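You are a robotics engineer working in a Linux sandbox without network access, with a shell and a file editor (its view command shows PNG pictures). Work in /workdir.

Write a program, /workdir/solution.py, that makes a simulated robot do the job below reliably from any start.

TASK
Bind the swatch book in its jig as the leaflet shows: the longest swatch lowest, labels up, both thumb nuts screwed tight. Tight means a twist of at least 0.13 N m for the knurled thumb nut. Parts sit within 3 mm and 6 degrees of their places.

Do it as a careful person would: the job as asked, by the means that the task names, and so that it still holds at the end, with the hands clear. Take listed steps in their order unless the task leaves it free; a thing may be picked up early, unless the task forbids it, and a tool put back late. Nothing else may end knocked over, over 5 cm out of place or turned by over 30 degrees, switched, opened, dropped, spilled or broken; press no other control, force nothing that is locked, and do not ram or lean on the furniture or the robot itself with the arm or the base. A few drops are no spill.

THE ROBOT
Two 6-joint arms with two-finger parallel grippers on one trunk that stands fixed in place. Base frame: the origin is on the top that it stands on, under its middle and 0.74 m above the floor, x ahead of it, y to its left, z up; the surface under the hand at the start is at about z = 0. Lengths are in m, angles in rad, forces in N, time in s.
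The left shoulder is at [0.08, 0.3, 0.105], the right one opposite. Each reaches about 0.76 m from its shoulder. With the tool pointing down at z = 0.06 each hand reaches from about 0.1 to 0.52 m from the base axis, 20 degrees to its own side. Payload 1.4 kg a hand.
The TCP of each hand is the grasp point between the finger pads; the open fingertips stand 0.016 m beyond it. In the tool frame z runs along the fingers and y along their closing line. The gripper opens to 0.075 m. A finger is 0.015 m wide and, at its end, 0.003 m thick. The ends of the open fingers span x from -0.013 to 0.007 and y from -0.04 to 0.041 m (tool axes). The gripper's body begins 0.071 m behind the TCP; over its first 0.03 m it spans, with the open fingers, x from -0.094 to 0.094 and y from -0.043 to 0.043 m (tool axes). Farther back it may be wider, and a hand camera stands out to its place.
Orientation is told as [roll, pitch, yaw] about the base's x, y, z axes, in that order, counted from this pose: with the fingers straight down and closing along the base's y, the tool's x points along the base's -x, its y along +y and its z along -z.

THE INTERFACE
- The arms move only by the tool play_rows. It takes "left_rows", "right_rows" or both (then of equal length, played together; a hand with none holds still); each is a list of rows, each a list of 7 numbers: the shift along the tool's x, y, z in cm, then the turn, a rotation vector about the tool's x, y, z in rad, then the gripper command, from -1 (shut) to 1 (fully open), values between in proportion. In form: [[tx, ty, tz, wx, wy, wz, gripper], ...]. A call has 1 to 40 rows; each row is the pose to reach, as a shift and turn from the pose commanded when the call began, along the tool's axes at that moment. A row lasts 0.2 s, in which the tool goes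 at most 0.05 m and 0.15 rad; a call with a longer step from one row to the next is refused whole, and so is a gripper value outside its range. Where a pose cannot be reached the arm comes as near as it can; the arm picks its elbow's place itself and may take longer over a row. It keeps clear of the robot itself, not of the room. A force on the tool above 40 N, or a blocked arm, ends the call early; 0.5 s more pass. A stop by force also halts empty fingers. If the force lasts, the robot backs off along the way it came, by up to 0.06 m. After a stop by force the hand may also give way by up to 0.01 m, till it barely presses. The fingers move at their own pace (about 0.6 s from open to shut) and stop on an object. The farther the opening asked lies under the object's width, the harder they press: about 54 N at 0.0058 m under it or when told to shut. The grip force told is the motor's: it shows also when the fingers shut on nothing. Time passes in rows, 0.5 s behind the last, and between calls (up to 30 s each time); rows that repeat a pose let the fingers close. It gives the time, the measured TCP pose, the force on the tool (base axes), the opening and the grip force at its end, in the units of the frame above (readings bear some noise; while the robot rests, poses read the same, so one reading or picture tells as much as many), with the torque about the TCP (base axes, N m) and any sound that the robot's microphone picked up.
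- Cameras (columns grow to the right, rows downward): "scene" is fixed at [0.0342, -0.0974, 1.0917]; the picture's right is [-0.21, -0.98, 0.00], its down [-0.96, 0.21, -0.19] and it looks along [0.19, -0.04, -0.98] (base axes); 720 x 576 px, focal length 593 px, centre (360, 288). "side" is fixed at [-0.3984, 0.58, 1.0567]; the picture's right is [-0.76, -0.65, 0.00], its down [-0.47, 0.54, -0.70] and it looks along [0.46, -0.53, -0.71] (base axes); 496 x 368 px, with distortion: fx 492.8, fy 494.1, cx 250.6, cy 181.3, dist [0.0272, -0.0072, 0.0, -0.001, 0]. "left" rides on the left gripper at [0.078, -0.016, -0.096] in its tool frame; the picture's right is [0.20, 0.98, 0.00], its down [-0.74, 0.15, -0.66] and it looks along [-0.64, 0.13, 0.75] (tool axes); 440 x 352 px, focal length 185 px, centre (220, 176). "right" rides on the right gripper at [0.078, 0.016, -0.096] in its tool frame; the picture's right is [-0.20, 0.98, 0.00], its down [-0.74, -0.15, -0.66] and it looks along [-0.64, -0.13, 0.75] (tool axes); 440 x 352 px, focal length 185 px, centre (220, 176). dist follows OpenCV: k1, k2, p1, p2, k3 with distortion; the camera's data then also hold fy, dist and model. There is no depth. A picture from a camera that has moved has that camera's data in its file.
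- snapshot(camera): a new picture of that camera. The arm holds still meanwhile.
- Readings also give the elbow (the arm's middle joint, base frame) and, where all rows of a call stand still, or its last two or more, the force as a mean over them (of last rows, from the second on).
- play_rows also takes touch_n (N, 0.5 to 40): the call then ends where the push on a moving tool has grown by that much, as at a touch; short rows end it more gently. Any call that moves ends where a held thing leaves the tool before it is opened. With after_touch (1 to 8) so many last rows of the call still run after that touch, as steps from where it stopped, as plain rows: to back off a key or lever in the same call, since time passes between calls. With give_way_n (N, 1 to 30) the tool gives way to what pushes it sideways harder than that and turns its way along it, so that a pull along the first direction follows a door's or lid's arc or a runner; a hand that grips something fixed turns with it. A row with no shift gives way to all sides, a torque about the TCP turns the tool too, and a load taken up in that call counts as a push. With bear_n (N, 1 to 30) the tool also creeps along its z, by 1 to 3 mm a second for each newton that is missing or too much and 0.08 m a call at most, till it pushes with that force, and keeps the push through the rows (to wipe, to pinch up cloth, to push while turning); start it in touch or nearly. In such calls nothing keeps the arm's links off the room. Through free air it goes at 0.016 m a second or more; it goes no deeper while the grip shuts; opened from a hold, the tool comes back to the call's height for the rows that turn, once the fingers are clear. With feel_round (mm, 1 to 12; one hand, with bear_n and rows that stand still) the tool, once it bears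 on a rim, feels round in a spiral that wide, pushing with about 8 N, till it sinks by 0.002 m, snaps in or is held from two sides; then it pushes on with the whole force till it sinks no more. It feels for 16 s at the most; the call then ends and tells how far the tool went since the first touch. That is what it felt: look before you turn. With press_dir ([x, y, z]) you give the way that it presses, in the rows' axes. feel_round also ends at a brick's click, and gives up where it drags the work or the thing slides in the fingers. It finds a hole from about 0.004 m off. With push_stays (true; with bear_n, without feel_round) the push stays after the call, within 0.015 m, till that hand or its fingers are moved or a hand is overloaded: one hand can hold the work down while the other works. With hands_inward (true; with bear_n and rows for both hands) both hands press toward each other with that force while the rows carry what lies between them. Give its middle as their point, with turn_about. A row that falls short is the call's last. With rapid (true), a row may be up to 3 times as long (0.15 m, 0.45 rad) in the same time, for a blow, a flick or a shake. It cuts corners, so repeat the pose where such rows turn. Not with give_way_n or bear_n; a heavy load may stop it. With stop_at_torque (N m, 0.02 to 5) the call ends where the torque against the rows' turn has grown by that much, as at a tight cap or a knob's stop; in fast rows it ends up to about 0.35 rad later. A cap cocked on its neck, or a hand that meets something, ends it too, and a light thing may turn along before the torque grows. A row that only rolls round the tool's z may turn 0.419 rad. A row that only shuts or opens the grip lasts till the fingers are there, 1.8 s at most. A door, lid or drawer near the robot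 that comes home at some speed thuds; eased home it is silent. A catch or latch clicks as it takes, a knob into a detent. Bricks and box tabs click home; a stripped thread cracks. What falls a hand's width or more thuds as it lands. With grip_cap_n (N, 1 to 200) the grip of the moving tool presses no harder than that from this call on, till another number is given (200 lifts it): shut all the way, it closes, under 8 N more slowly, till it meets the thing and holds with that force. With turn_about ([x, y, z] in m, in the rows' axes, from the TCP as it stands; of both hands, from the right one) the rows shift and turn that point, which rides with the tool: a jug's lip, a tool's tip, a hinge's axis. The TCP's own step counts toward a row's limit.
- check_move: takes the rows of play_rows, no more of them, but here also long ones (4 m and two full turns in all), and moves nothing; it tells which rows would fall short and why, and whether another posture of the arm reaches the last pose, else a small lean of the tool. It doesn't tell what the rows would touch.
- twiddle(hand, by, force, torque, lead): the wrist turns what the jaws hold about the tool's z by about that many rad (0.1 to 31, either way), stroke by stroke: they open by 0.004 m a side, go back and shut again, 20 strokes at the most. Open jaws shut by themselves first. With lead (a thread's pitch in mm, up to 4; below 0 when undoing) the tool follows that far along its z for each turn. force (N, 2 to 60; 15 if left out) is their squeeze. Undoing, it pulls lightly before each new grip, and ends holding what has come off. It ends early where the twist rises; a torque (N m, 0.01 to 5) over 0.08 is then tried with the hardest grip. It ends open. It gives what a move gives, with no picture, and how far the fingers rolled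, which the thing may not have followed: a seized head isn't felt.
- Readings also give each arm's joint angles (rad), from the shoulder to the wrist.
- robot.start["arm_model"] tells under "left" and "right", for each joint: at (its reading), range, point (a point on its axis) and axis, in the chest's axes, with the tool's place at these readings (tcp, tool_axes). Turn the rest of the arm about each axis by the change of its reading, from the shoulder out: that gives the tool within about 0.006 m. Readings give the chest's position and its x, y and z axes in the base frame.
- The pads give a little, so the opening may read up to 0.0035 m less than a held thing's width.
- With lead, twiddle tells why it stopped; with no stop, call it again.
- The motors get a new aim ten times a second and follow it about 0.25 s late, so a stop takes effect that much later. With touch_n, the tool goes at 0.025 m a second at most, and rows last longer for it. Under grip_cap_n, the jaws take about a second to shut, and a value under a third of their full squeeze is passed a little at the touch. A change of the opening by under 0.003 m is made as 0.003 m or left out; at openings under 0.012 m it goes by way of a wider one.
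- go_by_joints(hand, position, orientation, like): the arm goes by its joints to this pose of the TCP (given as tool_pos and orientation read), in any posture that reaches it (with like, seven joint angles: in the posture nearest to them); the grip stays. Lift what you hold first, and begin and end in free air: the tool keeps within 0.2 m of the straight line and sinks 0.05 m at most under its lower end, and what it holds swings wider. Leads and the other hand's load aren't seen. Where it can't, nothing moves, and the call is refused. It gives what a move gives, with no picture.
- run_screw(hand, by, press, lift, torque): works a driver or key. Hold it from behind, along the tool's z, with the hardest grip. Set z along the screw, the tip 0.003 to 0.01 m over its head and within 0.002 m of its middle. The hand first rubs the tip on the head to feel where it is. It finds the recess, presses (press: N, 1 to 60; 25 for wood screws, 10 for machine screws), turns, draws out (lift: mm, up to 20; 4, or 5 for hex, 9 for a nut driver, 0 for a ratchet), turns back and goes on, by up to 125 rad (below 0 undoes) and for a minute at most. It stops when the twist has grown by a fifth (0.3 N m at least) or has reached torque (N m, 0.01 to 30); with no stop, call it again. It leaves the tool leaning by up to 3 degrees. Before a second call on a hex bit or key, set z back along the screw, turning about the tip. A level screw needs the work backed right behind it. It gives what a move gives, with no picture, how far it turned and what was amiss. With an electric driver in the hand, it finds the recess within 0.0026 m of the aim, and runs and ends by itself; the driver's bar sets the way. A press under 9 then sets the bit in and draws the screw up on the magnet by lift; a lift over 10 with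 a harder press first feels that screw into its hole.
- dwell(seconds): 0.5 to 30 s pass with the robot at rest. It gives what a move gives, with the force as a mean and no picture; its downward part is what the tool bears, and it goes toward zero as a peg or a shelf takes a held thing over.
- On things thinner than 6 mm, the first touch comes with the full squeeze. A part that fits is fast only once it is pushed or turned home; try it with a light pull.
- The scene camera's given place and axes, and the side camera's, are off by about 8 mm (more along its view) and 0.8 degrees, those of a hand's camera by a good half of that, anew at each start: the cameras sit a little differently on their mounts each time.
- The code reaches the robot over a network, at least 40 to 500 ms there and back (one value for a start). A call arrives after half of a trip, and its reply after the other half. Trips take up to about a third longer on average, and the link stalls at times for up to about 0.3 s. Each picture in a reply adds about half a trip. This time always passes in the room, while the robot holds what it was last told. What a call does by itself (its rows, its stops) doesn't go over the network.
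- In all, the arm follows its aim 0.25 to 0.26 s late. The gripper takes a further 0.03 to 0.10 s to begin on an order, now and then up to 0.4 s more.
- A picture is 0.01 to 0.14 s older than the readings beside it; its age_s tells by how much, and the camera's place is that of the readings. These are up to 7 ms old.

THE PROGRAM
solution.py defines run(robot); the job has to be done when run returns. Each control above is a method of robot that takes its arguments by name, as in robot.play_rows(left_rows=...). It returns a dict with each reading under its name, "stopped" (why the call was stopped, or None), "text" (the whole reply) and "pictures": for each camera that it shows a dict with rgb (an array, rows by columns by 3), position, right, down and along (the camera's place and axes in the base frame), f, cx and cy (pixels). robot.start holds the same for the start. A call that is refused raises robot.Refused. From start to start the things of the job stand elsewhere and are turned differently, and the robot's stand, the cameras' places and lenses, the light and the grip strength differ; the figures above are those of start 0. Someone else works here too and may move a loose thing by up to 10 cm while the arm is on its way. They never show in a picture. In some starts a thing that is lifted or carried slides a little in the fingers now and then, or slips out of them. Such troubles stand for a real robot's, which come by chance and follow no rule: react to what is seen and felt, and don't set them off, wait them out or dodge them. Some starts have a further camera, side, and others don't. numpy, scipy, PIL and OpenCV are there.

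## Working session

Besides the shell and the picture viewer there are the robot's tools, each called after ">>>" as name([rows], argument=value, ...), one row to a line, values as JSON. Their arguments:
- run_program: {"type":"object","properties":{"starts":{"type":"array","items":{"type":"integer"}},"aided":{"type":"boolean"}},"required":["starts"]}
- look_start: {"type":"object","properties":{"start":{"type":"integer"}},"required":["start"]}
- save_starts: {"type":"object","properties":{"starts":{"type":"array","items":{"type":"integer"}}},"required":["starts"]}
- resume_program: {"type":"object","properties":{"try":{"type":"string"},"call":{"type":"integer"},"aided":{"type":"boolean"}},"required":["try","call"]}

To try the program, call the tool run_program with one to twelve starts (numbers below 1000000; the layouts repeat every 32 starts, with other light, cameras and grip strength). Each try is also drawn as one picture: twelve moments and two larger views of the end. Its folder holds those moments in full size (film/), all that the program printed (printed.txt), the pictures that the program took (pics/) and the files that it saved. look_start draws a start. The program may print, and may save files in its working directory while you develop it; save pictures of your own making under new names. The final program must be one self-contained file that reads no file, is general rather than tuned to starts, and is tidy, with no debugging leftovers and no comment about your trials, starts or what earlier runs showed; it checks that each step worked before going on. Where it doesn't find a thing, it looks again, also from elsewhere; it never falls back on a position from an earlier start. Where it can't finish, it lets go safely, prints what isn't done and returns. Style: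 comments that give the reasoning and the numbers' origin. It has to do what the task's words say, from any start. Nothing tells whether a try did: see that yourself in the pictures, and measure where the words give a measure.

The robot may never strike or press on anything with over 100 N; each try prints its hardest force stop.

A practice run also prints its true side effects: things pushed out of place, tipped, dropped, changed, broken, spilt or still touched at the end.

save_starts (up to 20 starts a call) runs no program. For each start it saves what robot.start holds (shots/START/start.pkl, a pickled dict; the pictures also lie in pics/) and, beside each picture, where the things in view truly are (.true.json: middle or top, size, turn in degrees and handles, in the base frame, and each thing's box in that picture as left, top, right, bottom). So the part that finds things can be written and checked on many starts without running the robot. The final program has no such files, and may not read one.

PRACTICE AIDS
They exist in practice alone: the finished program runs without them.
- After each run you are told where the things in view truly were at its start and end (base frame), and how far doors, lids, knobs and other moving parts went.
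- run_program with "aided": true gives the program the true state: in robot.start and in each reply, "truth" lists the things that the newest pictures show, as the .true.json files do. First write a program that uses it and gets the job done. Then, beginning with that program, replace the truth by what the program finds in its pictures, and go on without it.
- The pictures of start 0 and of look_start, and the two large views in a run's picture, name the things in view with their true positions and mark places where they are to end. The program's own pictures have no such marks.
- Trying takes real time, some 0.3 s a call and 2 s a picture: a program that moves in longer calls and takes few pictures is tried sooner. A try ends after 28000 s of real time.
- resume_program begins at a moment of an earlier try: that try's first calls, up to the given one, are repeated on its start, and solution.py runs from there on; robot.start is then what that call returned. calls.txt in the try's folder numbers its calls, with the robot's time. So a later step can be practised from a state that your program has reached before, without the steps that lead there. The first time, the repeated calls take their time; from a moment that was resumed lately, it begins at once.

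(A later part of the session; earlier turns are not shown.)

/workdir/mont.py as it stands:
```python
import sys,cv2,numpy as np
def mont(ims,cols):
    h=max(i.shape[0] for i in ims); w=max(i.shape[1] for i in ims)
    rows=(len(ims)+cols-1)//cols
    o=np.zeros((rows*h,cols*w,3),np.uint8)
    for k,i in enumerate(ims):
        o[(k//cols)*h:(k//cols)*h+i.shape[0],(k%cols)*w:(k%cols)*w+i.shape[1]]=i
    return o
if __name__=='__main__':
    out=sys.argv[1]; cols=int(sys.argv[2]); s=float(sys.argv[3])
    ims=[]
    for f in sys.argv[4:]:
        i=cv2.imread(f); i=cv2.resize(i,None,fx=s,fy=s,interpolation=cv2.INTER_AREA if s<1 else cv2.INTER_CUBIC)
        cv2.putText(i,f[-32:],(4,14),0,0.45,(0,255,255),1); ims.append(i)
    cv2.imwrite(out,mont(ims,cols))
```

```bash
cd /workdir && sed -n 1,330p src/job.py
```

```text
# ---------------------------------------------------------------------------------------------- the job
CARRY_GRIP = 25
# The fingers slip on the knurl at 0.006 to 0.009 N m for each newton of grip, so the grip limits the twist: the light
# one can't force a thread that has started badly, and the firm one gives at least twice what the task asks.
LIGHT_GRIP, FIRM_GRIP, TIGHT = 12, 50, 0.13
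# The thread's pitch, and how far the post's tip enters a nut before the thread takes.
PITCH, LEAD_IN = 1.0, 2.0
PARKED = 2.35
# Holes and jig leave about 1 mm of play all round, so tries on a lattice of 1.5 mm miss no place. The nearest come
# first; lengthwise the camera errs most, and mostly so that the part lands short.
PECKS = sorted(((1.5 * i + 0.75 * (j % 2), 1.3 * j) for i in range(-3, 4) for j in range(-2, 3)),
               key=lambda peck: hypot(peck[0] - 0.5, 1.3 * peck[1] + 0.1))[:14]


def grasps(part):
    """Poses of the tool in the part's frame, each with a cost: upright and between the holes is best."""
    for turn in np.arange(12) * pi / 6 if part in NUTS else (0, pi):
        for pitch in np.radians((0, -10, 10, -20, 20, -30, 30, -42)):
            R = rot_z(turn) @ rot_y(pitch) @ DOWN
            pad, lowest = R @ [0, 0, 12], (FINGER @ R.T)[:, 2].min()
            for rank, x in enumerate(part.grips):
                yield pose(R, (x - pad[0], -pad[1], -part.reach_below - lowest)), 4 * pitch ** 2 + 0.25 * rank


UPRIGHT = next(grasps(NUTS[0]))[0]


def turn_of(tool):
    return yaw_of(tool @ pose(DOWN))


def strain(q):
    """A cost that grows as a joint nears the end of its range, and as the elbow straightens or folds: stretched out
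    the arm moves in jerks, and folded its gripper comes near its own foot."""
    return 4 * max(0.25 - margin(q), 0) + 6 * max(-0.72 - q[2], 0) + 4 * max(q[2] - 0.75, 0)


def opening_for(part):
    return min(2 * part.half + 15, 75)


def holds(arm, part):
    # The pads give by up to 3.5 mm.
    return -4 < arm.opening - 2 * part.half < 2


class Job:
    def __init__(self, robot):
        self.robot, self.belief = robot, Belief()
        self.arms = [Arm(robot, self.belief, name) for name in ('left', 'right')]
        self.room, self.world, self.table = Room(self.belief), World(self.belief), None
        self.greys, self.failed, self.sweeps, self.tight = [], [], {}, []
        self.rehearsed, self.origin, self.fallen = (None, None), None, None
        self.turned, self.free_twists = 0.0, []

    # ------------------------------------------------------------------------------------------ getting about
    def shape(self, arm, part=None, in_hand=None):
        """Points on the gripper and on what it holds, in the tool's frame."""
        if part is None and arm.held:
            part, in_hand = arm.held, self.belief['held']
        if part is None:
            return gripper_points(arm.opening)
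        return np.vstack([gripper_points(opening_for(part)), apply(in_hand, at_height(part.rim[::4], 0))])

    def reach(self, arm, T):
        q = arm.solve(T)
        if margin(q) < 0.02:
            raise Trouble(f'the {arm.name} arm cannot take up the pose')
        return q

    def travel(self, arm, q):
        """Takes the arm over everything to a place above q; the other arm goes out of the way first."""
        for other in self.arms:
            if other is not arm:
                self.park(other)
        if arm.parked:
            arm.parked = False
            arm.anchor()
            arm.go(arm.tucked(arm.q[0]), 1.5)
            arm.go(self.tucked_near(arm, q), 1.5)
        shape = self.shape(arm)
        # The posts are the tallest thing within reach, till a nut sits on one.
        floor = JIG_TOP + POST_TOP + 6 + NUTS[0].thick * (STRIP in self.world.bound) + min(2.5 * arm.doubt(q), 30)
        start, end = (self.room.lifted(arm, at, shape, floor) for at in (arm.q, q))
        if np.abs(start - arm.q).max() > 0.01:
            arm.go(self.room.lifted(arm, arm.q, shape, self.room.gap(arm, arm.q, shape)[1] + 12), 0.5, True)
            arm.go(start)
        for stop in self.room.route(arm, start, end, shape, floor):
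            arm.go(stop, 1.0 if arm.held else 1.4)

    @staticmethod
    def tucked_near(arm, q):
        # Further inwards than 0.6 rad the tucked wrist would come near the camera's pole.
        return arm.tucked(arm.side * max(arm.side * q[0], -0.6))

    def park(self, arm, bearing=PARKED):
        """Swings the arm aside, out of the scene camera's view and the other arm's way."""
        if arm.parked == bearing:
            return
        if arm.parked or JIG.name not in self.belief.mean:
            arm.anchor()
            arm.go(arm.tucked(arm.q[0]), 1.5)
        else:
            self.travel(arm, self.tucked_near(arm, arm.q))
        arm.parked = True
        arm.go(arm.tucked(arm.side * bearing), 1.5)
        if bearing == PARKED:
            arm.go(arm.polar(arm.side * bearing, 380, 160, -0.2), 1.5)
        arm.parked = bearing

    def survey(self, needed):
        """Finds the parts whose places are unknown. The arms hide some of the table, so they shift for more looks."""
        world = self.world
        for bearing, least_shown in ((PARKED, 0.75), (1.5, 0.6), (0.3, 0.0)):
            for arm in self.arms:
                self.park(arm, bearing)
            view = View(self.robot.snapshot(camera='scene')['pictures']['scene'], self.greys)
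            if JIG.name not in self.belief.mean and not world.find_jig(view):
                continue
            for hull in robot_hulls(self.arms):
                view.hide(inv(self.belief['scene']), hull)
            for part in SEARCH_ORDER:
                if part not in world.lying + world.bound:
                    world.find_in_scene(view, part, part.name in self.belief.mean, least_shown)
            if needed not in world.lying and bearing != PARKED:
                # In the last look even a poor likeness is worth a visit by the hand.
                world.lose(needed)
                world.find_in_scene(view, needed, True, least_shown, 0.58 if least_shown else 0.42)
            if bearing == PARKED or self.table is None:
                self.table = Table(view, self.belief['scene'])
            if needed in world.lying:
                return
        raise Trouble(f'the {needed.name} is nowhere to be seen')

    # ------------------------------------------------------------------------------------------ planning
    def book(self):
        return self.world.where('book')

    def sweep(self, arm, nut):
        """The first and the last turn of the widest clockwise stroke that the hand can make about the nut's post."""
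        if (arm, nut) not in self.sweeps:
            turns = np.arange(64) * -pi / 32
            qs = [arm.solve(self.book() @ flat(*self.world.post(nut), POST_TOP - 3, turn) @ UPRIGHT, 1) for turn in turns]
            free = [self.room.allows(arm, q, gripper_points(40), 0.07) for q in qs]
            runs = [(next(n for n in range(64) if not free[(k + n) % 64]), turns[k]) for k in range(64)]
            count, first = max(runs)
            self.sweeps[arm, nut] = first, first - max(count - 1, 0) * pi / 32
        return self.sweeps[arm, nut]

    def span(self, arm, nut):
        first, last = self.sweep(arm, nut)
        return first - last

    def binding(self, arm, part, G):
        """The cost of binding the part from the grasp G, and its pose over the book; None if it can't be done."""
        if part in NUTS:
            if G[2, 2] > -cos(0.08) or self.span(arm, part) < 0.7:
                return None
            place = flat(*self.world.post(part), POST_TOP, self.sweep(arm, part)[0] - turn_of(G))
            return 0.4 * (4.2 - self.span(arm, part)), place
        # The domed pin begins to guide the board a little above the fences.
        place = flat(0, 0, FENCE + 1.2 if part is BOARD else POST_TOP)
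        qs = [arm.solve(self.book() @ T @ G, 1) for T in (place, flat(0, 0, self.world.level()))]
        if all(self.room.allows(arm, q, self.shape(arm, part, inv(G))) for q in qs):
            return max(map(strain, qs)), place
        return None

    def pickings(self, part):
        """The ways to pick the part up, best first: cost, arm, grasp, whether it can go straight on, an obstacle."""
        options, lies, fingers = [], self.belief[part.name], gripper_points(opening_for(part))
        for arm in self.arms:
            for G, cost in grasps(part):
                q = arm.solve(lies @ G, 1)
                spare = 0.06 + 0.4 * min(arm.unsure(), 0.15)
                if not self.room.allows(arm, q, fingers, spare) or not self.room.allows(arm, arm.sunk(q, -35), fingers, 0.02):
                    continue
                points = apply(lies @ G, fingers)
                obstacle = self.world.in_the_way(part, points)
                binding = self.binding(arm, part, G)
                cost += strain(q) + (cost + binding[0] if binding else 3) + 20 * bool(obstacle) + 0.1 * bool(arm.parked)
                # Beside a part on the table the fingertips may land on the jig or a rest.
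                low = points[points[:, 2] < REST_TOP - 3]
                cost += 3 * self.table.at(self.table.coloured, low).mean() if len(low) else 0
                for other, r, before in self.failed:
                    cost += 1.5 * (other is arm) * np.exp(-(np.abs(q - r).max() / 0.3) ** 2)
                    cost += 1.5 * np.exp(-(min(np.linalg.norm(points[0] - tip) for tip in before) / 10) ** 2)
                options.append((cost, arm, G, bool(binding), obstacle))
        return sorted(options, key=lambda option: option[0])

    def free_spot(self, arm, part, G):
        """A bare place on the table to lay the part down, from which one of the arms can then bind it."""
        ends = [(2 * cost + binding[0], other, H) for other in self.arms for H, cost in grasps(part)
                if (binding := self.binding(other, part, H))]
        ends = sorted(ends, key=lambda end: end[0])[:24]
        outline = at_height(np.vstack([part.rim[::2, :2], part.face]), 0)
        middles, options = grid(np.arange(120, 520, 20), np.arange(-560, 561, 20)), []
        known = [(other, self.belief[other.name]) for other in self.world.lying + [JIG] if other is not part]
        for yaw in np.arange(24) * pi / 12:
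            points = (outline @ rot_z(yaw).T)[None] + at_height(middles, 0)[:, None]
            room = self.table.at(self.table.distance, points).min(1)
            for other, T in known:
                room[other.covers(T, points.reshape(-1, 3), 14).reshape(len(middles), -1).any(1)] = 0
            for middle, free in zip(middles[room > 12], room[room > 12]):
                T = flat(*middle, 0, yaw)
                q = arm.solve(T @ G, 0)
                if margin(q) > 0.08:
                    cost = strain(q) + 8 / free + np.linalg.norm(middle - self.book()[:2, 3]) / 600
                    onward = [(end + strain(r), other, r) for end, other, H in ends if margin(r := other.solve(T @ H, 0)) > 0.08]
                    options += [(cost + end, T, q, other, r) for end, other, r in onward]
        for _, T, q, other, r in sorted(options, key=lambda option: option[0])[:3000]:
            if self.room.allows(arm, q, self.shape(arm, part, inv(G))) and self.room.allows(other, r, gripper_points(75), 0.13):
                return T
        return None

    # ------------------------------------------------------------------------------------------ fine moves
    def approach(self, arm, goal, frame, guides, gaps, look, tolerance):
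        """Brings a frame that rides with the tool to gaps[-1] above its goal, so that the shoulder alone lands it there.

        The big joints stick and then jump by millimetres. So the wrist takes out the last error, and the landing
        is left to one joint while friction holds the other five."""
        def miss(q):
            lean = np.where(SHOULDER, 1, arm.lean)
            for _ in range(3):
                off = apply(inv(goal()) @ arm.tool(q, lean) @ frame(), guides) - guides
                q = arm.sunk(q, off[:, 2].mean())
            return off[:, :2].ravel()

        def step_to(gap):
            arm.go(arm.sunk(self.reach(arm, goal() @ inv(frame())), -gap), 0.6)

        for gap in gaps:
            step_to(gap)
            look()
        for _ in range(3):
            moved_by = np.abs(miss(arm.q)).max()
            for _ in range(10):
                error, height = miss(arm.q), self.height(arm, goal(), frame())
                note('  trim', error, 'h', height)  # dev
                if height < gaps[-1] - 4.5:
                    self.sink(arm, goal(), frame(), -gaps[-1])
                    continue
                if np.abs(error).max() < tolerance:
                    break
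                slope = np.array([miss(arm.q + 0.01 * way) - error for way in np.eye(6)[3:]]).T / 0.01
                step = np.linalg.solve(slope.T @ slope + 20 * np.eye(3), -slope.T @ error)
                if np.abs(step[:2]).max() > 0.025 or height > 2 * gaps[-1]:
                    step_to(gaps[-1])
                    continue
                wanted = np.abs(step) * np.abs(slope).max(0) > 0.45 * tolerance
                step += arm.backlash()[3:] * (np.sign(step) - arm.lean[3:])
                arm.nudge(np.r_[0, 0, 0, wanted * np.clip(step, -0.016, 0.016)])
            if moved_by < max(tolerance, 1.2):
                break
            look()
        if np.abs(miss(arm.q)).max() > 4:
            raise Trouble(f'the {arm.name} arm does not come to rest where it should')

    @staticmethod
    def height(arm, goal, frame):
        return (inv(goal) @ arm.tool() @ frame)[2, 3]

    def sink(self, arm, goal, frame, depth):
        """Lowers the frame by the shoulder to depth under its goal; tells how far it fell short. The arm gives
        about 0.6 N a millimetre, so meeting something on the way is gentle."""
        drop = self.height(arm, goal, frame) + depth
        arm.go(arm.sunk(arm.q, drop), 0.3, drop > 0)
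        return self.height(arm, goal, frame) + depth

    def straight(self, arm, T, pace):
        """Moves the tool along a straight line."""
        now = arm.tool()
        arm.go(self.reach(arm, T), pace, True, self.reach(arm, moved(now, difference(T, now) / 2)))

    # ------------------------------------------------------------------------------------------ handling
    def pick(self, arm, part, G):
        pad = flat(*(G @ [0, 0, 12, 1])[:2], 0)
        frame = inv(G) @ pad

        def goal():
            return self.belief[part.name] @ pad

        def look():
            self.world.see_lying(arm, part)

        # Till this way of picking has worked, it counts as one that failed.
        T = self.belief[part.name] @ G
        self.failed.append((arm, self.reach(arm, T), apply(T, [tip[0] for tip in Fingers(opening_for(part)).both(FINGER)])))
        self.travel(arm, self.failed[-1][1])
        arm.open(opening_for(part))
        look()
        guides = np.zeros((1, 3)) if part in NUTS else at_height(HOLES, 0)
        self.approach(arm, goal, lambda: frame, guides, (part.thick + 28, part.thick + 8), look, 1.2)
        short = self.sink(arm, goal(), frame, 0)
        if short > 1:
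            short = self.sink(arm, goal(), frame, short) - short
        note('  down, short', short)  # dev
        # A finger that has landed on a rest's low plate slides off it as the fingers close.
        if short > (4 if part in NUTS else 7):
            raise Trouble(f'the fingers meet something beside the {part.name}')
        arm.shut(CARRY_GRIP)
        note('  shut', arm.opening, arm.reply[arm.name + '_grasp_force'])  # dev
        if not holds(arm, part):
            arm.open(opening_for(part))
            raise Trouble(f'the fingers missed the {part.name}')
        # The fingers centre the part and turn it square to them, but they leave its tilt as it is.
        held = inv(arm.tool()) @ self.belief[part.name]
        turn = rotvec(held[:3, :3] @ G[:3, :3])
        held = pose(rot(turn - held[:3, 2] * (held[:3, 2] @ turn)) @ G[:3, :3].T, held[:3, 3] * [1, 0, 1])
        self.belief.restart('held', held, np.array([0.8, 0.4, 0.8, 0.008, 0.02, 0.01 * part.spin]))
        arm.held, self.origin = part, self.belief[part.name]
        self.world.lying.remove(part)
        self.look_at_held(arm)

    def look_at_held(self, arm):
        view = arm.view()
        if not self.world.see_held(arm, view):
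            raise Trouble(f'the {arm.held.name} is not to be seen in the fingers')
        return view

    def let_go(self, arm):
        """Eases the arm first, so that it does not spring when the part is free."""
        part, arm.held = arm.held, None
        self.fallen = part
        self.world.lose(part)
        arm.go(arm.q, 1.0, True)
        arm.open(opening_for(part))

    def lay_down(self, arm, spot):
```

```bash
cd /workdir && sed -n 330,640p src/job.py; cat src/dev.py; cat x_dither.py
```

```text
    def lay_down(self, arm, spot):
        part = arm.held
        self.travel(arm, self.reach(arm, spot @ inv(self.belief['held'])))
        self.world.see_held(arm, arm.view())
        held = self.belief['held']
        q = self.reach(arm, spot @ inv(held))
        gap = 6 + min(2.5 * arm.doubt(q), 15)
        arm.go(arm.sunk(q, -gap), 0.6)
        for depth in np.arange(4 - gap, gap + 8, 4):
            if self.sink(arm, spot, held, depth) > 3.5:
                break
        T = arm.tool() @ held
        note('  laid', T[:3, 3], 'depth', depth)  # dev
        self.let_go(arm)
        self.belief.restart(part.name, pose(spot[:3, :3], (*T[:2, 3], spot[2, 3])), sigmas(5, 0.5, 0.005 * part.spin, 0.05 * part.spin))
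        self.world.lying.append(part)
        self.fallen = None
        if spot[2, 3] == 0:
            self.world.strays.remove(part)

    # ------------------------------------------------------------------------------------------ onto the posts
    def look_at_book(self, arm, T):
        """A held part hides the posts. So the empty hand measures them from the pose in which it will bring the part."""
        arm.go(arm.sunk(self.reach(arm, self.book() @ T), -8), 0.6)
        self.rehearsed = arm, T
        return arm.view()

    def look_from_above(self, arm, T):
        self.travel(arm, self.reach(arm, self.book() @ T))
        arm.open(75)
        return arm.view()

    def rehearse(self, arm, T):
        if self.rehearsed[0] is not arm or np.abs(difference(T, self.rehearsed[1]) / sigmas(8, 8, 0.05, 0.1)).max() > 1:
            self.world.see_book(arm, self.look_from_above(arm, T))
            self.world.see_book(arm, self.look_at_book(arm, T))

    def over_book(self, arm, place, gap):
        def look():
            self.world.see_book(arm, self.look_at_held(arm))

        self.approach(arm, lambda: self.book() @ place, lambda: self.belief['held'], arm.held.guides, (gap,), look, 0.35)

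    def in_book(self, arm):
        """The held part's pose in the book's frame."""
        return inv(self.book()) @ arm.tool() @ self.belief['held']

    def enter(self, arm, place):
        """Gets the held part over the posts' tips, or the board into the jig. Where it lands on top, it tries beside."""
        def inside():
            x, y, z = apply(self.in_book(arm), arm.held.guides).mean(0) - apply(place, arm.held.guides).mean(0)
            note('  enter', *peck, 'depth', -z, 'at', difference(self.in_book(arm), place) * [1, 1, 1, 100, 100, 100], 'F', arm.reply[arm.name + '_ft_force'])  # dev
            # A card pressed on the tips reads up to 3 mm deep, and the board with one end on a fence up to 4 mm.
            return -z > 4.7 and hypot(x, y) < 6

        gap = 8 if arm.held is BOARD else 6.5
        self.travel(arm, self.reach(arm, self.book() @ place @ inv(self.belief['held'])))
        for peck in PECKS:
            # As the hand bears down, its wrist gives way by half a millimetre.
            self.over_book(arm, flat(peck[0] + 0.5, peck[1], 0) @ place, gap)
            for push in (7, 10.5):
                self.sink(arm, self.book() @ place, self.belief['held'], push)
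                if arm.held is BOARD:
                    arm.wiggle()
                if inside():
                    break
            self.look_at_held(arm)
            if inside():
                return
            note('MISS', arm.held.name, *peck, level=0)  # dev
            self.sink(arm, self.book() @ place, self.belief['held'], -gap)
        raise Trouble(f'the {arm.held.name} does not go in')

    def put_in(self, arm, place):
        part = arm.held
        self.enter(arm, place)
        # The fingertips reach below the part, so it drops the last 2 or 3 mm.
        held = self.belief['held']
        end = self.world.level() + max(-apply(inv(held), FINGER)[:, 2].min(), 0) + 1
        self.straight(arm, self.book() @ flat(0, 0, end) @ inv(held), 0.4)
        note('PUT', part.name, difference(self.in_book(arm), flat(0, 0, end)) * [1, 1, 1, 100, 100, 100], level=0)  # dev
        self.let_go(arm)
        self.straight(arm, raised(arm.tool(), 12), 0.5)
        if not self.accept(arm, self.look_at_book(arm, place @ inv(held)), part):
            raise Trouble(f'the {part.name} is not to be seen in its place')

    def accept(self, arm, view, part):
        """Counts the part as bound if the hand sees it in its place."""
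        if not self.world.see_in_place(arm, view, part):
            return False
        self.world.bound.append(part)
        self.fallen = None
        # Each part that goes on may shift the board within the jig's play.
        self.belief.restart('book', BOOK_IN_JIG, sigmas(0.6, 0.1, 0.0005, 0.004))
        self.world.see_book(arm, view)
        return True

    # ------------------------------------------------------------------------------------------ the nuts
    def swing(self, arm, nut, T, back=False, pitch=0.0):
        """Readings that take the tool from T round the nut's post to the end of its stroke, or back to its start."""
        first, last = self.sweep(arm, nut)
        axis, middle = self.book() @ flat(*self.world.post(nut), 0), (first + last) / 2
        angle = (first if back else last) - middle - wrap(turn_of(inv(axis) @ T) - middle)
        return np.array([self.reach(arm, axis @ flat(0, 0, pitch * turn / (2 * pi), turn) @ inv(axis) @ T)
                         for turn in np.linspace(0, angle, int(abs(angle) / 0.1) + 4)])

    def stroke(self, arm, nut):
        """Turns the gripped nut through one stroke, bearing on it by 4 mm; tells the mean twist at three halts.

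        The tool lies 44 mm beside the wrist's axis, so all six joints take part."""
        path, twists = self.swing(arm, nut, raised(arm.tool(), -4), pitch=PITCH), []
        for rows in np.array_split(np.arange(len(path) - 1), 3):
            arm.follow(path[rows[0]:rows[-1] + 2])
            twists.append(arm.reply[arm.name + '_wrist_torque'][2])
        self.turned += max(self.span(arm, nut), 0.5)
        note('  stroke', twists, arm.opening, arm.reply[arm.name + '_grasp_force'], (inv(self.book() @ flat(*self.world.post(nut), 0)) @ arm.tool() @ inv(UPRIGHT))[:3, 3])  # dev
        return np.mean(twists)

    def start_nut(self, arm, place):
        """Sets the nut on its post. Its bore is too shallow to feel, but after one stroke it has sunk by 2.7 mm."""
        nut = arm.held
        self.travel(arm, self.reach(arm, self.book() @ place @ inv(self.belief['held'])))
        for x, y in PECKS:
            self.over_book(arm, flat(x, y, 0) @ place, 6.5)
            self.sink(arm, self.book() @ place, self.belief['held'], 5)
            note('  set', difference(self.in_book(arm), place) * [1, 1, 1, 100, 100, 100])  # dev
            arm.shut(LIGHT_GRIP)
            self.turned = 0.0
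            self.free_twists = [self.stroke(arm, nut)]
            self.world.see_book(arm, self.look_at_held(arm))
            off = self.in_book(arm)[:3, 3] - place[:3, 3]
            note('PUT' if off[2] < -1.3 else 'MISS', nut.name, x, y, off, level=0)  # dev
            if off[2] < -1.3 and hypot(*off[:2]) < 3:
                self.let_go(arm)
                self.world.bound.append(nut)
                self.fallen = None
                return
            # Turned back first, it comes off even if the thread has taken after all.
            arm.follow(self.swing(arm, nut, arm.tool(), True, PITCH))
            arm.shut(CARRY_GRIP)
            self.sink(arm, self.book() @ place, self.belief['held'], -6.5)
        raise Trouble(f'the {nut.name} does not go on its post')

    def round_nut(self, arm, nut, end):
        """The tool's pose round the nut at the start (0) or the end (1) of a stroke. The pads are taller than the
        nut's whole travel, so one height serves all the way down."""
        return self.book() @ flat(*self.world.post(nut), self.world.level() + 0.5, self.sweep(arm, nut)[end]) @ UPRIGHT

    def grip_on_post(self, nut, force):
        """Takes a new grip at the start of a stroke; gives the arm, or None if the fingers find no nut there."""
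        arm = max(self.arms, key=lambda arm: self.span(arm, nut) - 1.5 * bool(arm.parked))
        if np.abs(difference(arm.tool(), self.round_nut(arm, nut, 1)) / sigmas(8, 10, 0.2, 0.4)).max() > 1:
            self.world.see_book(arm, self.look_from_above(arm, inv(self.book()) @ self.round_nut(arm, nut, 1)))
            arm.open(opening_for(nut) + 3)
            self.straight(arm, self.round_nut(arm, nut, 1), 0.5)
        arm.follow(self.swing(arm, nut, self.round_nut(arm, nut, 1), back=True))
        self.world.see_book(arm, arm.view())
        for _ in range(3):
            if np.abs(difference(arm.tool(), self.round_nut(arm, nut, 0))[:3]).max() > 1.5:
                arm.go(self.reach(arm, self.round_nut(arm, nut, 0)), 0.6)
        arm.shut(force)
        return arm if holds(arm, nut) else None

    def tighten(self, nut):
        """Runs the nut down with a light grip, then turns on with a firm one till the twist is there twice in a row."""
        down = 2 * pi * (POST_TOP - LEAD_IN - self.world.level()) / PITCH
        arm, twists = None, [0, 0]
        while self.turned < 3 * down:
            firm = self.turned > 0.85 * down
            arm = self.grip_on_post(nut, FIRM_GRIP if firm else LIGHT_GRIP)
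            if arm is None:
                break
            twist = self.stroke(arm, nut)
            # What the wrist reads while the nut runs free is its own friction.
            if firm:
                twists.append(twist - np.median(self.free_twists))
            else:
                self.free_twists.append(twist)
            note('TURN', nut.name, 'turned', self.turned, 'firm', firm, 'twist', twist - np.median(self.free_twists), level=0)  # dev
            arm.go(arm.q, 1.0, True)
            arm.open(opening_for(nut) + 3)
            # The reading scatters by 0.04 N m.
            if min(twists[-2:]) > TIGHT + 0.04:
                self.tight.append(nut)
                return
        self.world.bound.remove(nut)
        self.fallen = nut if arm is None else None
        raise Trouble(f'the {nut.name} is not on its thread')

    # ------------------------------------------------------------------------------------------ the steps
    def advance(self, wanted):
        """One pick and place towards binding a part: it goes into the book or nearer, or something goes aside."""
        world, self.sweeps = self.world, {}
        if wanted in world.bound:
            return self.tighten(wanted)
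        if wanted not in world.lying:
            if wanted is self.fallen and self.came_home(wanted):
                return None
            self.survey(wanted)
        part = world.lies_on(wanted) or world.lies_on(JIG) or wanted
        options = self.pickings(part)
        if options and options[0][4]:
            part = options[0][4]
            options = self.pickings(part)
        if not options:
            world.miss(part)
            raise Trouble(f'the {part.name} is out of reach')
        _, arm, G, direct, _ = options[0]
        if part is not wanted or not direct:
            return self.put_aside(part, options)
        note('PICK', part.name, arm.name, 'cost', options[0][0], 'G', G[0, 3], np.degrees(asin(-G[0, 2])), 'flip', G[0, 0] > 0, level=0)  # dev
        place = self.binding(arm, part, G)[1]
        if part in NUTS:
            # Looks from both ends of the stroke teach the wrist's errors, which would make the hand wobble.
            self.rehearse(arm, flat(*place[:3, 3], self.sweep(arm, part)[1]) @ UPRIGHT)
            self.sweeps = {}
            place = flat(*place[:3, 3], self.sweep(arm, part)[0] - turn_of(G))
        self.rehearse(arm, place @ G)
        self.pick(arm, part, G)
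        return (self.start_nut if part in NUTS else self.put_in)(arm, place)

    def came_home(self, part):
        """What has left the hand over the book may have come to its place all the same. For a nut the fingers feel."""
        arm, T = self.rehearsed
        if part not in NUTS:
            return arm is not None and self.accept(arm, self.look_from_above(arm, T), part)
        if self.grip_on_post(part, LIGHT_GRIP):
            self.world.bound.append(part)
            self.turned = 0.0
        self.empty_hands()
        return part in self.world.bound

    def put_aside(self, part, options):
        self.survey(part)
        for _, arm, G, _, _ in options[:8]:
            if (spot := self.free_spot(arm, part, G)) is not None:
                note('PICK', part.name, arm.name, 'cost', options[0][0], 'G', G[0, 3], np.degrees(asin(-G[0, 2])), 'flip', G[0, 0] > 0, 'spot', np.r_[spot[:2, 3], yaw_of(spot)], level=0)  # dev
                self.pick(arm, part, G)
                self.lay_down(arm, spot)
                self.failed.clear()
                return
        raise Trouble(f'there is no room to lay down the {part.name}')

    def empty_hands(self):
        """After a trouble, a part that is still held and not yet on the posts goes back to where it came from."""
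        for arm in self.arms:
            with suppress(Trouble):
                if arm.held:
                    arm.shut(CARRY_GRIP)
                    x, y, z = self.in_book(arm)[:3, 3] - [*(self.world.post(arm.held) if arm.held in NUTS else (0, 0)), 0]
                    if holds(arm, arm.held) and (hypot(x, y) > 5 or z > (FENCE if arm.held is BOARD else POST_TOP)):
                        self.lay_down(arm, self.origin)
            with suppress(Trouble):
                if arm.held:
                    self.let_go(arm)
                elif arm.grip < -0.9:
                    arm.open(arm.opening + 15)

    def prepare(self):
        for arm in self.arms:
            self.park(arm)
            arm.find_fingers()

    def done(self, part):
        return part in (self.tight if part in NUTS else self.world.bound)

    def work(self):
        """Does the steps in the leaflet's order; returns the last trouble if one can't be done."""
        for part in [BOARD] + STACK + NUTS:
            if not self.done(part): checkpoint(self, part)  # dev
            troubles = []
            for _ in range(20):
                if self.done(part) or len(troubles) == 12:
                    break
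                try:
                    self.advance(part)
                except Trouble as trouble:
                    note('TROUBLE', trouble, level=0)  # dev
                    troubles.append(trouble)
                    self.empty_hands()
                    checkpoint(self, f't{len(CALLS)}')  # dev
            if not self.done(part):
                return troubles[-1] if troubles else f'the {part.name} cannot be brought to the book'
            self.failed.clear()
        return None


def run(robot):
    job = Job(robot)
    with suppress(Trouble):
        job.prepare()
    trouble = job.work()
    for arm in job.arms:
        with suppress(Trouble):
            job.park(arm)
    if trouble:
        left = ', '.join(part.name for part in [BOARD] + STACK + NUTS if not job.done(part))
        print(f'Not finished, because {trouble}. Still to be bound or tightened: {left}.')
    else:
        print('The book is bound, and both thumb nuts are tight.')


# dev hooks
import pickle, time, traceback, zlib
NOTES, VIEWS, CALLS, STATES = [], [], [], {}
def fmt(x):
    if isinstance(x, (np.ndarray, list, tuple)): return '[' + ' '.join(fmt(v) for v in np.ravel(x)) + ']'
    if isinstance(x, (float, np.floating)): return f'{x:.2f}' if abs(x) < 2 else f'{x:.1f}'
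    return str(x)
def note(*a, level=1):
    NOTES.append((level, len(CALLS), ' '.join(map(fmt, a))))
def keep_view(view):
    VIEWS.append((len(CALLS), view.trace))
ALL = [BOARD] + STACK + NUTS
def pack(x, job):
    if isinstance(x, Part): return ('#part', ALL.index(x))
    if isinstance(x, Table): return ('#table', x.__dict__)
    if isinstance(x, Arm): return ('#arm', job.arms.index(x))
    if isinstance(x, (list, tuple)): return type(x)(pack(v, job) for v in x)
    if isinstance(x, dict): return {k: pack(v, job) for k, v in x.items() if k not in ('robot', 'belief', 'room', 'world', 'arms', 'pictures', 'truth', 'sweeps')}
    return x
def unpack(x, job):
    if isinstance(x, tuple) and len(x) == 2 and isinstance(x[0], str) and x[0] == '#table':
        t = Table.__new__(Table); t.__dict__.update(x[1]); return t
    if isinstance(x, tuple) and len(x) == 2 and isinstance(x[0], str) and x[0][0] == '#': return (ALL if x[0] == '#part' else job.arms)[x[1]]
    if isinstance(x, (list, tuple)): return type(x)(unpack(v, job) for v in x)
    if isinstance(x, dict): return {k: unpack(v, job) for k, v in x.items()}
    return x
BASE = [0]
def checkpoint(job, part):
    STATES[ALL.index(part) if isinstance(part, Part) else part] = (BASE[0] + len(CALLS), zlib.compress(pickle.dumps([pack(o.__dict__, job) for o in (job, job.belief, job.world, *job.arms)])))
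def restore(robot, blob):
    state = pickle.loads(zlib.decompress(blob)); robot.start = state[3]['reply']; job = Job(robot)
    for o, d in zip((job, job.belief, job.world, *job.arms), state): o.__dict__.update(unpack(d, job))
    return job
class Recorder:
    def __init__(s, robot): s.r = robot; s.start = robot.start; s.Refused = robot.Refused
    def __getattr__(s, name):
        def call(**kw):
            try: reply = getattr(s.r, name)(**kw)
            except s.r.Refused as e:
                CALLS.append((name, kw, {'refused': str(e)})); raise
            CALLS.append((name, kw, {k: ({c: {a: b for a, b in p.items() if a != 'rgb'} for c, p in v.items()} if k == 'pictures' else v) for k, v in reply.items()}))
            return reply
        return call
real_run = run
def run(robot):
    try: real_run(Recorder(robot))
    except Exception:
        note('CRASH', traceback.format_exc()[-700:], level=0)
    finally:
        start = {k: v for k, v in robot.start.items() if k != 'pictures'}
        pickle.dump(dict(start=start, calls=CALLS, states=STATES, notes=NOTES, views=[(n, [(t[0].__class__.__name__,) + t[1:] for t in tr]) for n, tr in VIEWS]), open('log.pkl', 'wb'))
        open('notes.txt', 'w').write('\n'.join(f'{l} {n} {t}' for l, n, t in NOTES) + '\n')
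        print('calls', len(CALLS), 'troubles', sum(t.startswith('TROUBLE') for _, _, t in NOTES), [t[-150:] for _, _, t in NOTES if t.startswith('CRASH')])

def dither(self, extra, turns=2):
    rest = np.r_[self.aim[:3], self.q[3:] + self.band[:, 3:].mean(0)]
    size = np.r_[0, 0, 0, np.diff(self.band[:, 3:], axis=0)[0] / 2 + extra]
    a = np.arange(1, 6 * turns + 1) * pi / 3
    self.play([rest + size * [0, 0, 0, cos(t), sin(t), cos(1.5 * t)] for t in a] + [rest])
class Done(Exception): pass
def enter(self, arm, place):
    rng = np.random.default_rng(1)
    self.travel(arm, self.reach(arm, self.book() @ place @ inv(self.belief['held'])))
    def at(): return difference(self.in_book(arm), place)[:3]
    for k in range(36):
        r, a = 2.6 * rng.uniform() ** 0.5, rng.uniform(0, 2 * pi)
        extra = [np.array([0.008, 0.012, 0.025]), np.array([0.02, 0.03, 0.025]), np.array([0.035, 0.05, 0.025])][k % 3]
        self.over_book(arm, flat(r * cos(a) + 0.5, r * sin(a), 0) @ place, 6.5)
        self.sink(arm, self.book() @ place, self.belief['held'], 7)
        first = at(); arm.view(); n1 = len(CALLS)
        if first[2] > -4.7: dither(arm, extra)
        second = at(); self.look_at_held(arm); n2 = len(CALLS)
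        note('DITHER', k % 3, n1, n2, first, second, level=0)
        self.sink(arm, self.book() @ place, self.belief['held'], -6.5)
    raise Done
Job.enter = enter
```

View /workdir/start0/pics/000_scene.png

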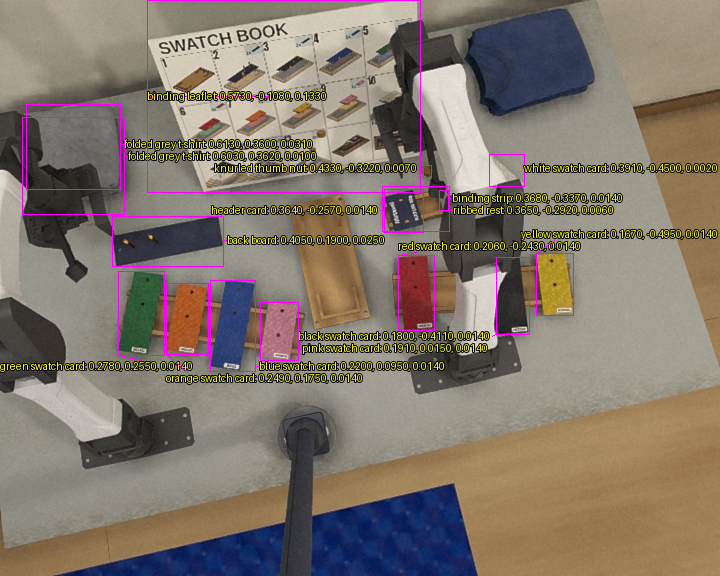

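```bash
cd /workdir && ls runs | tail -30; cat nn.py vm.py t_lib.py sub.py; for f in runs/020_*/notes.txt; do echo == $f; grep -E "^0 [0-9]+ (TROUBLE|MISS|CRASH|SHORT)" $f | cut -c1-120 | head -30; done
```

```text
015_start33
015_start36
016_start33
017_start33
018_start33
019_start64
019_start65
019_start66
019_start67
019_start68
019_start69
019_start74
019_start75
019_start78
019_start80
019_start87
019_start90
020_start70
020_start71
020_start72
020_start73
020_start76
020_start77
020_start79
020_start81
020_start82
020_start83
020_start84
020_start85
021_start76
"""nt.py start from to [maxlevel] [name-substring for truth] [grep]"""
import pickle,sys,glob,re,numpy as np
s=sys.argv[1]; d=sorted(glob.glob(f'runs/*start{s}' if '_' not in s else f'runs/{s}'))[-1]
L=pickle.load(open(d+'/log.pkl','rb')); a,b=int(sys.argv[2]),int(sys.argv[3]); lv=int(sys.argv[4]) if len(sys.argv)>4 else 1
name=sys.argv[5] if len(sys.argv)>5 else ''; pat=sys.argv[6] if len(sys.argv)>6 else ''
out=[(n,1,t) for l,n,t in L['notes'] if a<=n<=b and l<=lv and re.search(pat,t)]
if name:
    for i,c in enumerate(L['calls']):
        if a<=i+1<=b and c[0]=='snapshot':
            for t in c[2].get('truth',[]):
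                if name in t['name']: out.append((i+1,0,f"   TRUE {t['name'][:6]} {(np.array(t['centre'])*1e3).round(1).tolist()} yaw {t['yaw']} tilt {t.get('tilt')}"))
for n,_,t in sorted(out,key=lambda e:e[:2]): print(n,t[:170])
"""vm.py run:call,call run:call ... [z2] [c(..)] [n4] [raw]"""
import sys,subprocess,cv2
from mont import mont
opts=[a for a in sys.argv[1:] if ':' not in a]; ims=[]
cols=int(next((a[1:] for a in opts if a[0]=='n'),4))
for a in sys.argv[1:]:
    if ':' in a:
        r,cs=a.split(':')
        import glob
        r=sorted(glob.glob(f'runs/*start{r}'))[-1][5:] if '_' not in r else r
        for c in cs.split(','):
            sys.argv_backup=sys.argv; g={'__name__':'x'}; old=sys.argv; sys.argv=['vw.py',r,c]+opts
            exec(open('vw.py').read(),g); sys.argv=old; im=g['ims'][0]; cv2.putText(im,r.split('start')[1],(3,30),0,.5,(0,255,255),2); ims.append(im)
cv2.imwrite('v/a.png',mont(ims,min(cols,len(ims))))
import pickle,sys,glob,re,os,numpy as np,cv2,build
exec(build.source())
np.set_printoptions(precision=2,suppress=True,linewidth=200)
def load(d):
    L=pickle.load(open(d+'/log.pkl','rb'))
    fs=sorted((f for f in glob.glob(d+'/pics/*.png') if not os.path.basename(f).startswith('000')),key=lambda f:int(os.path.basename(f).split('_')[0]))
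    L['pic']=dict(zip([i+1 for i,c in enumerate(L['calls']) if c[0]=='snapshot'][::-1],fs[::-1])); return L
def picture(L,n):
    c=L['calls'][n-1]; p=dict(c[2]['pictures'][c[1]['camera']]); p['rgb']=cv2.imread(L['pic'][n])[...,::-1]; return p
def run_of(s): return sorted(glob.glob(f'/workdir/runs/*start{s}' if '_' not in str(s) else f'/workdir/runs/{s}'))[-1]
def nums(t): return np.array([float(x) for x in re.findall(r'-?\d+\.?\d*',t)])
def sub(path, old, new, count=1):
    s=open(path).read()
    assert s.count(old)>=1, (path, old[:60])
    open(path,'w').write(s.replace(old,new,count))
== runs/020_start70/notes.txt
0 471 SHORT right 0.61 t: 774.4
0 472 TROUBLE the right arm was stopped: stopped in row 7 (right hand): the held thing left the tool; the commanded pose
0 531 TROUBLE the fingers missed the first thumb nut
0 563 TROUBLE the fingers missed the first thumb nut
0 584 TROUBLE the first thumb nut is not where it was
0 631 TROUBLE the first thumb nut is not where it was
0 666 TROUBLE the fingers missed the first thumb nut
0 685 TROUBLE the fingers missed the first thumb nut
0 712 TROUBLE the left arm cannot take up the pose
0 739 TROUBLE the fingers missed the first thumb nut
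0 765 TROUBLE the fingers meet something beside the first thumb nut
0 834 TROUBLE the fingers missed the first thumb nut
0 862 TROUBLE the fingers missed the first thumb nut
== runs/020_start71/notes.txt
0 49 MISS back board 0.00 0.00
0 89 SHORT left 0.03 t: 172.5
0 90 TROUBLE the left arm was stopped: stopped in row 5 (left hand): the held thing left the tool; the commanded pose is
== runs/020_start72/notes.txt
0 81 TROUBLE the back board is not to be seen in its place
0 446 TROUBLE the first thumb nut is out of reach
0 473 TROUBLE the first thumb nut is not where it was
0 477 TROUBLE the first thumb nut is out of reach
0 478 TROUBLE the first thumb nut is out of reach
0 479 TROUBLE the first thumb nut is out of reach
0 480 TROUBLE the first thumb nut is out of reach
0 503 TROUBLE the first thumb nut is not where it was
0 507 TROUBLE the first thumb nut is out of reach
0 508 TROUBLE the first thumb nut is out of reach
0 509 TROUBLE the first thumb nut is out of reach
0 510 TROUBLE the first thumb nut is out of reach
0 511 TROUBLE the first thumb nut is out of reach
== runs/020_start73/notes.txt
0 130 MISS blue swatch 0.00 0.00
0 139 MISS blue swatch 1.50 0.00
0 200 MISS green swatch 0.00 0.00
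0 212 MISS green swatch 1.50 0.00
0 302 MISS orange swatch 0.00 0.00
0 316 MISS orange swatch 1.50 0.00
0 327 MISS orange swatch 0.75 -1.30
0 343 MISS orange swatch 0.75 1.30
0 351 MISS orange swatch -1.50 0.00
0 362 MISS orange swatch -0.75 -1.30
0 369 MISS orange swatch -0.75 1.30
0 384 MISS orange swatch 2.2 -1.30
0 399 MISS orange swatch 3.0 0.00
0 603 TROUBLE the first thumb nut is not where it was
== runs/020_start76/notes.txt
0 169 MISS green swatch 0.00 0.00
0 183 MISS green swatch 1.50 0.00
0 192 MISS green swatch 0.75 -1.30
0 205 MISS green swatch 0.75 1.30
0 213 MISS green swatch -1.50 0.00
0 227 MISS green swatch -0.75 -1.30
0 236 MISS green swatch -0.75 1.30
0 249 MISS green swatch 2.2 -1.30
0 258 MISS green swatch 3.0 0.00
0 268 MISS green swatch 2.2 1.30
0 278 MISS green swatch -2.2 -1.30
0 293 MISS green swatch -2.2 1.30
0 303 MISS green swatch 0.00 -2.6
0 311 MISS green swatch 1.50 -2.6
0 312 TROUBLE the green swatch does not go in
0 571 SHORT right 0.02 t: 838.3
0 572 TROUBLE the right arm was stopped: stopped in row 11 (right hand): the held thing left the tool; the commanded pos
0 615 TROUBLE the left arm cannot take up the pose
0 653 TROUBLE the fingers meet something beside the header card
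0 672 TROUBLE the fingers meet something beside the header card
0 709 TROUBLE the fingers meet something beside the header card
0 736 TROUBLE the fingers meet something beside the header card
0 758 TROUBLE the header card is not where it was
0 798 TROUBLE the left arm cannot take up the pose
0 849 TROUBLE the right arm does not come to rest where it should
0 901 TROUBLE the fingers meet something beside the header card
0 938 TROUBLE the left arm refused a move: row 2 steps farther than a row can; nothing moved
0 995 TROUBLE the fingers meet something beside the header card
== runs/020_start77/notes.txt
0 34 SHORT left 0.04 t: 93.7
0 35 TROUBLE the left arm was stopped: stopped in row 6 (left hand): the held thing left the tool; the commanded pose is
0 349 MISS yellow swatch 0.00 0.00
0 645 TROUBLE the second thumb nut is not where it was
== runs/020_start79/notes.txt
0 648 SHORT right 0.11 t: 1240.3
== runs/020_start81/notes.txt
0 599 TROUBLE the second thumb nut is not where it was
== runs/020_start82/notes.txt
0 389 MISS binding strip 0.00 0.00
0 397 MISS binding strip 1.50 0.00
0 405 MISS binding strip 0.75 -1.30
0 414 MISS binding strip 0.75 1.30
0 649 TROUBLE the fingers missed the second thumb nut
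0 669 TROUBLE the second thumb nut is not where it was
0 695 TROUBLE the second thumb nut is not where it was
0 720 TROUBLE the second thumb nut is not where it was
== runs/020_start83/notes.txt
== runs/020_start84/notes.txt
0 82 MISS back board 0.00 0.00
0 97 MISS back board 1.50 0.00
0 117 MISS back board 0.75 -1.30
0 222 MISS blue swatch 0.00 0.00
0 234 MISS blue swatch 1.50 0.00
0 274 MISS green swatch 0.00 0.00
0 284 MISS green swatch 1.50 0.00
0 296 MISS green swatch 0.75 -1.30
0 310 MISS green swatch 0.75 1.30
0 322 MISS green swatch -1.50 0.00
0 339 MISS green swatch -0.75 -1.30
0 347 MISS green swatch -0.75 1.30
0 447 MISS orange swatch 0.00 0.00
0 653 TROUBLE the first thumb nut is not where it was
0 707 MISS first thumb nut 0.00 0.00 [-1.25 3.1 -0.76]
0 751 MISS first thumb nut 1.50 0.00 [-0.46 3.5 -1.01]
0 768 MISS first thumb nut 0.75 -1.30 [-0.37 2.3 -0.14]
0 813 MISS first thumb nut 0.75 1.30 [-0.85 3.4 -0.77]
0 835 MISS first thumb nut -1.50 0.00 [0.08 3.3 -0.60]
0 857 MISS first thumb nut -0.75 -1.30 [-0.39 2.9 -0.11]
0 902 MISS first thumb nut -0.75 1.30 [-1.62 0.04 2.4]
0 925 MISS first thumb nut 2.2 -1.30 [-1.59 4.5 -0.53]
0 947 MISS first thumb nut 3.0 0.00 [-0.06 2.8 -0.70]
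0 976 MISS first thumb nut 2.2 1.30 [-1.84 2.5 2.8]
0 977 SHORT right 0.59 t: 1661.4
0 978 TROUBLE the right arm was stopped: stopped in row 34 (right hand): the held thing left the tool; the commanded pos
== runs/020_start85/notes.txt
0 365 MISS binding strip 0.00 0.00
0 378 MISS binding strip 1.50 0.00
0 389 MISS binding strip 0.75 -1.30
0 397 MISS binding strip 0.75 1.30
```

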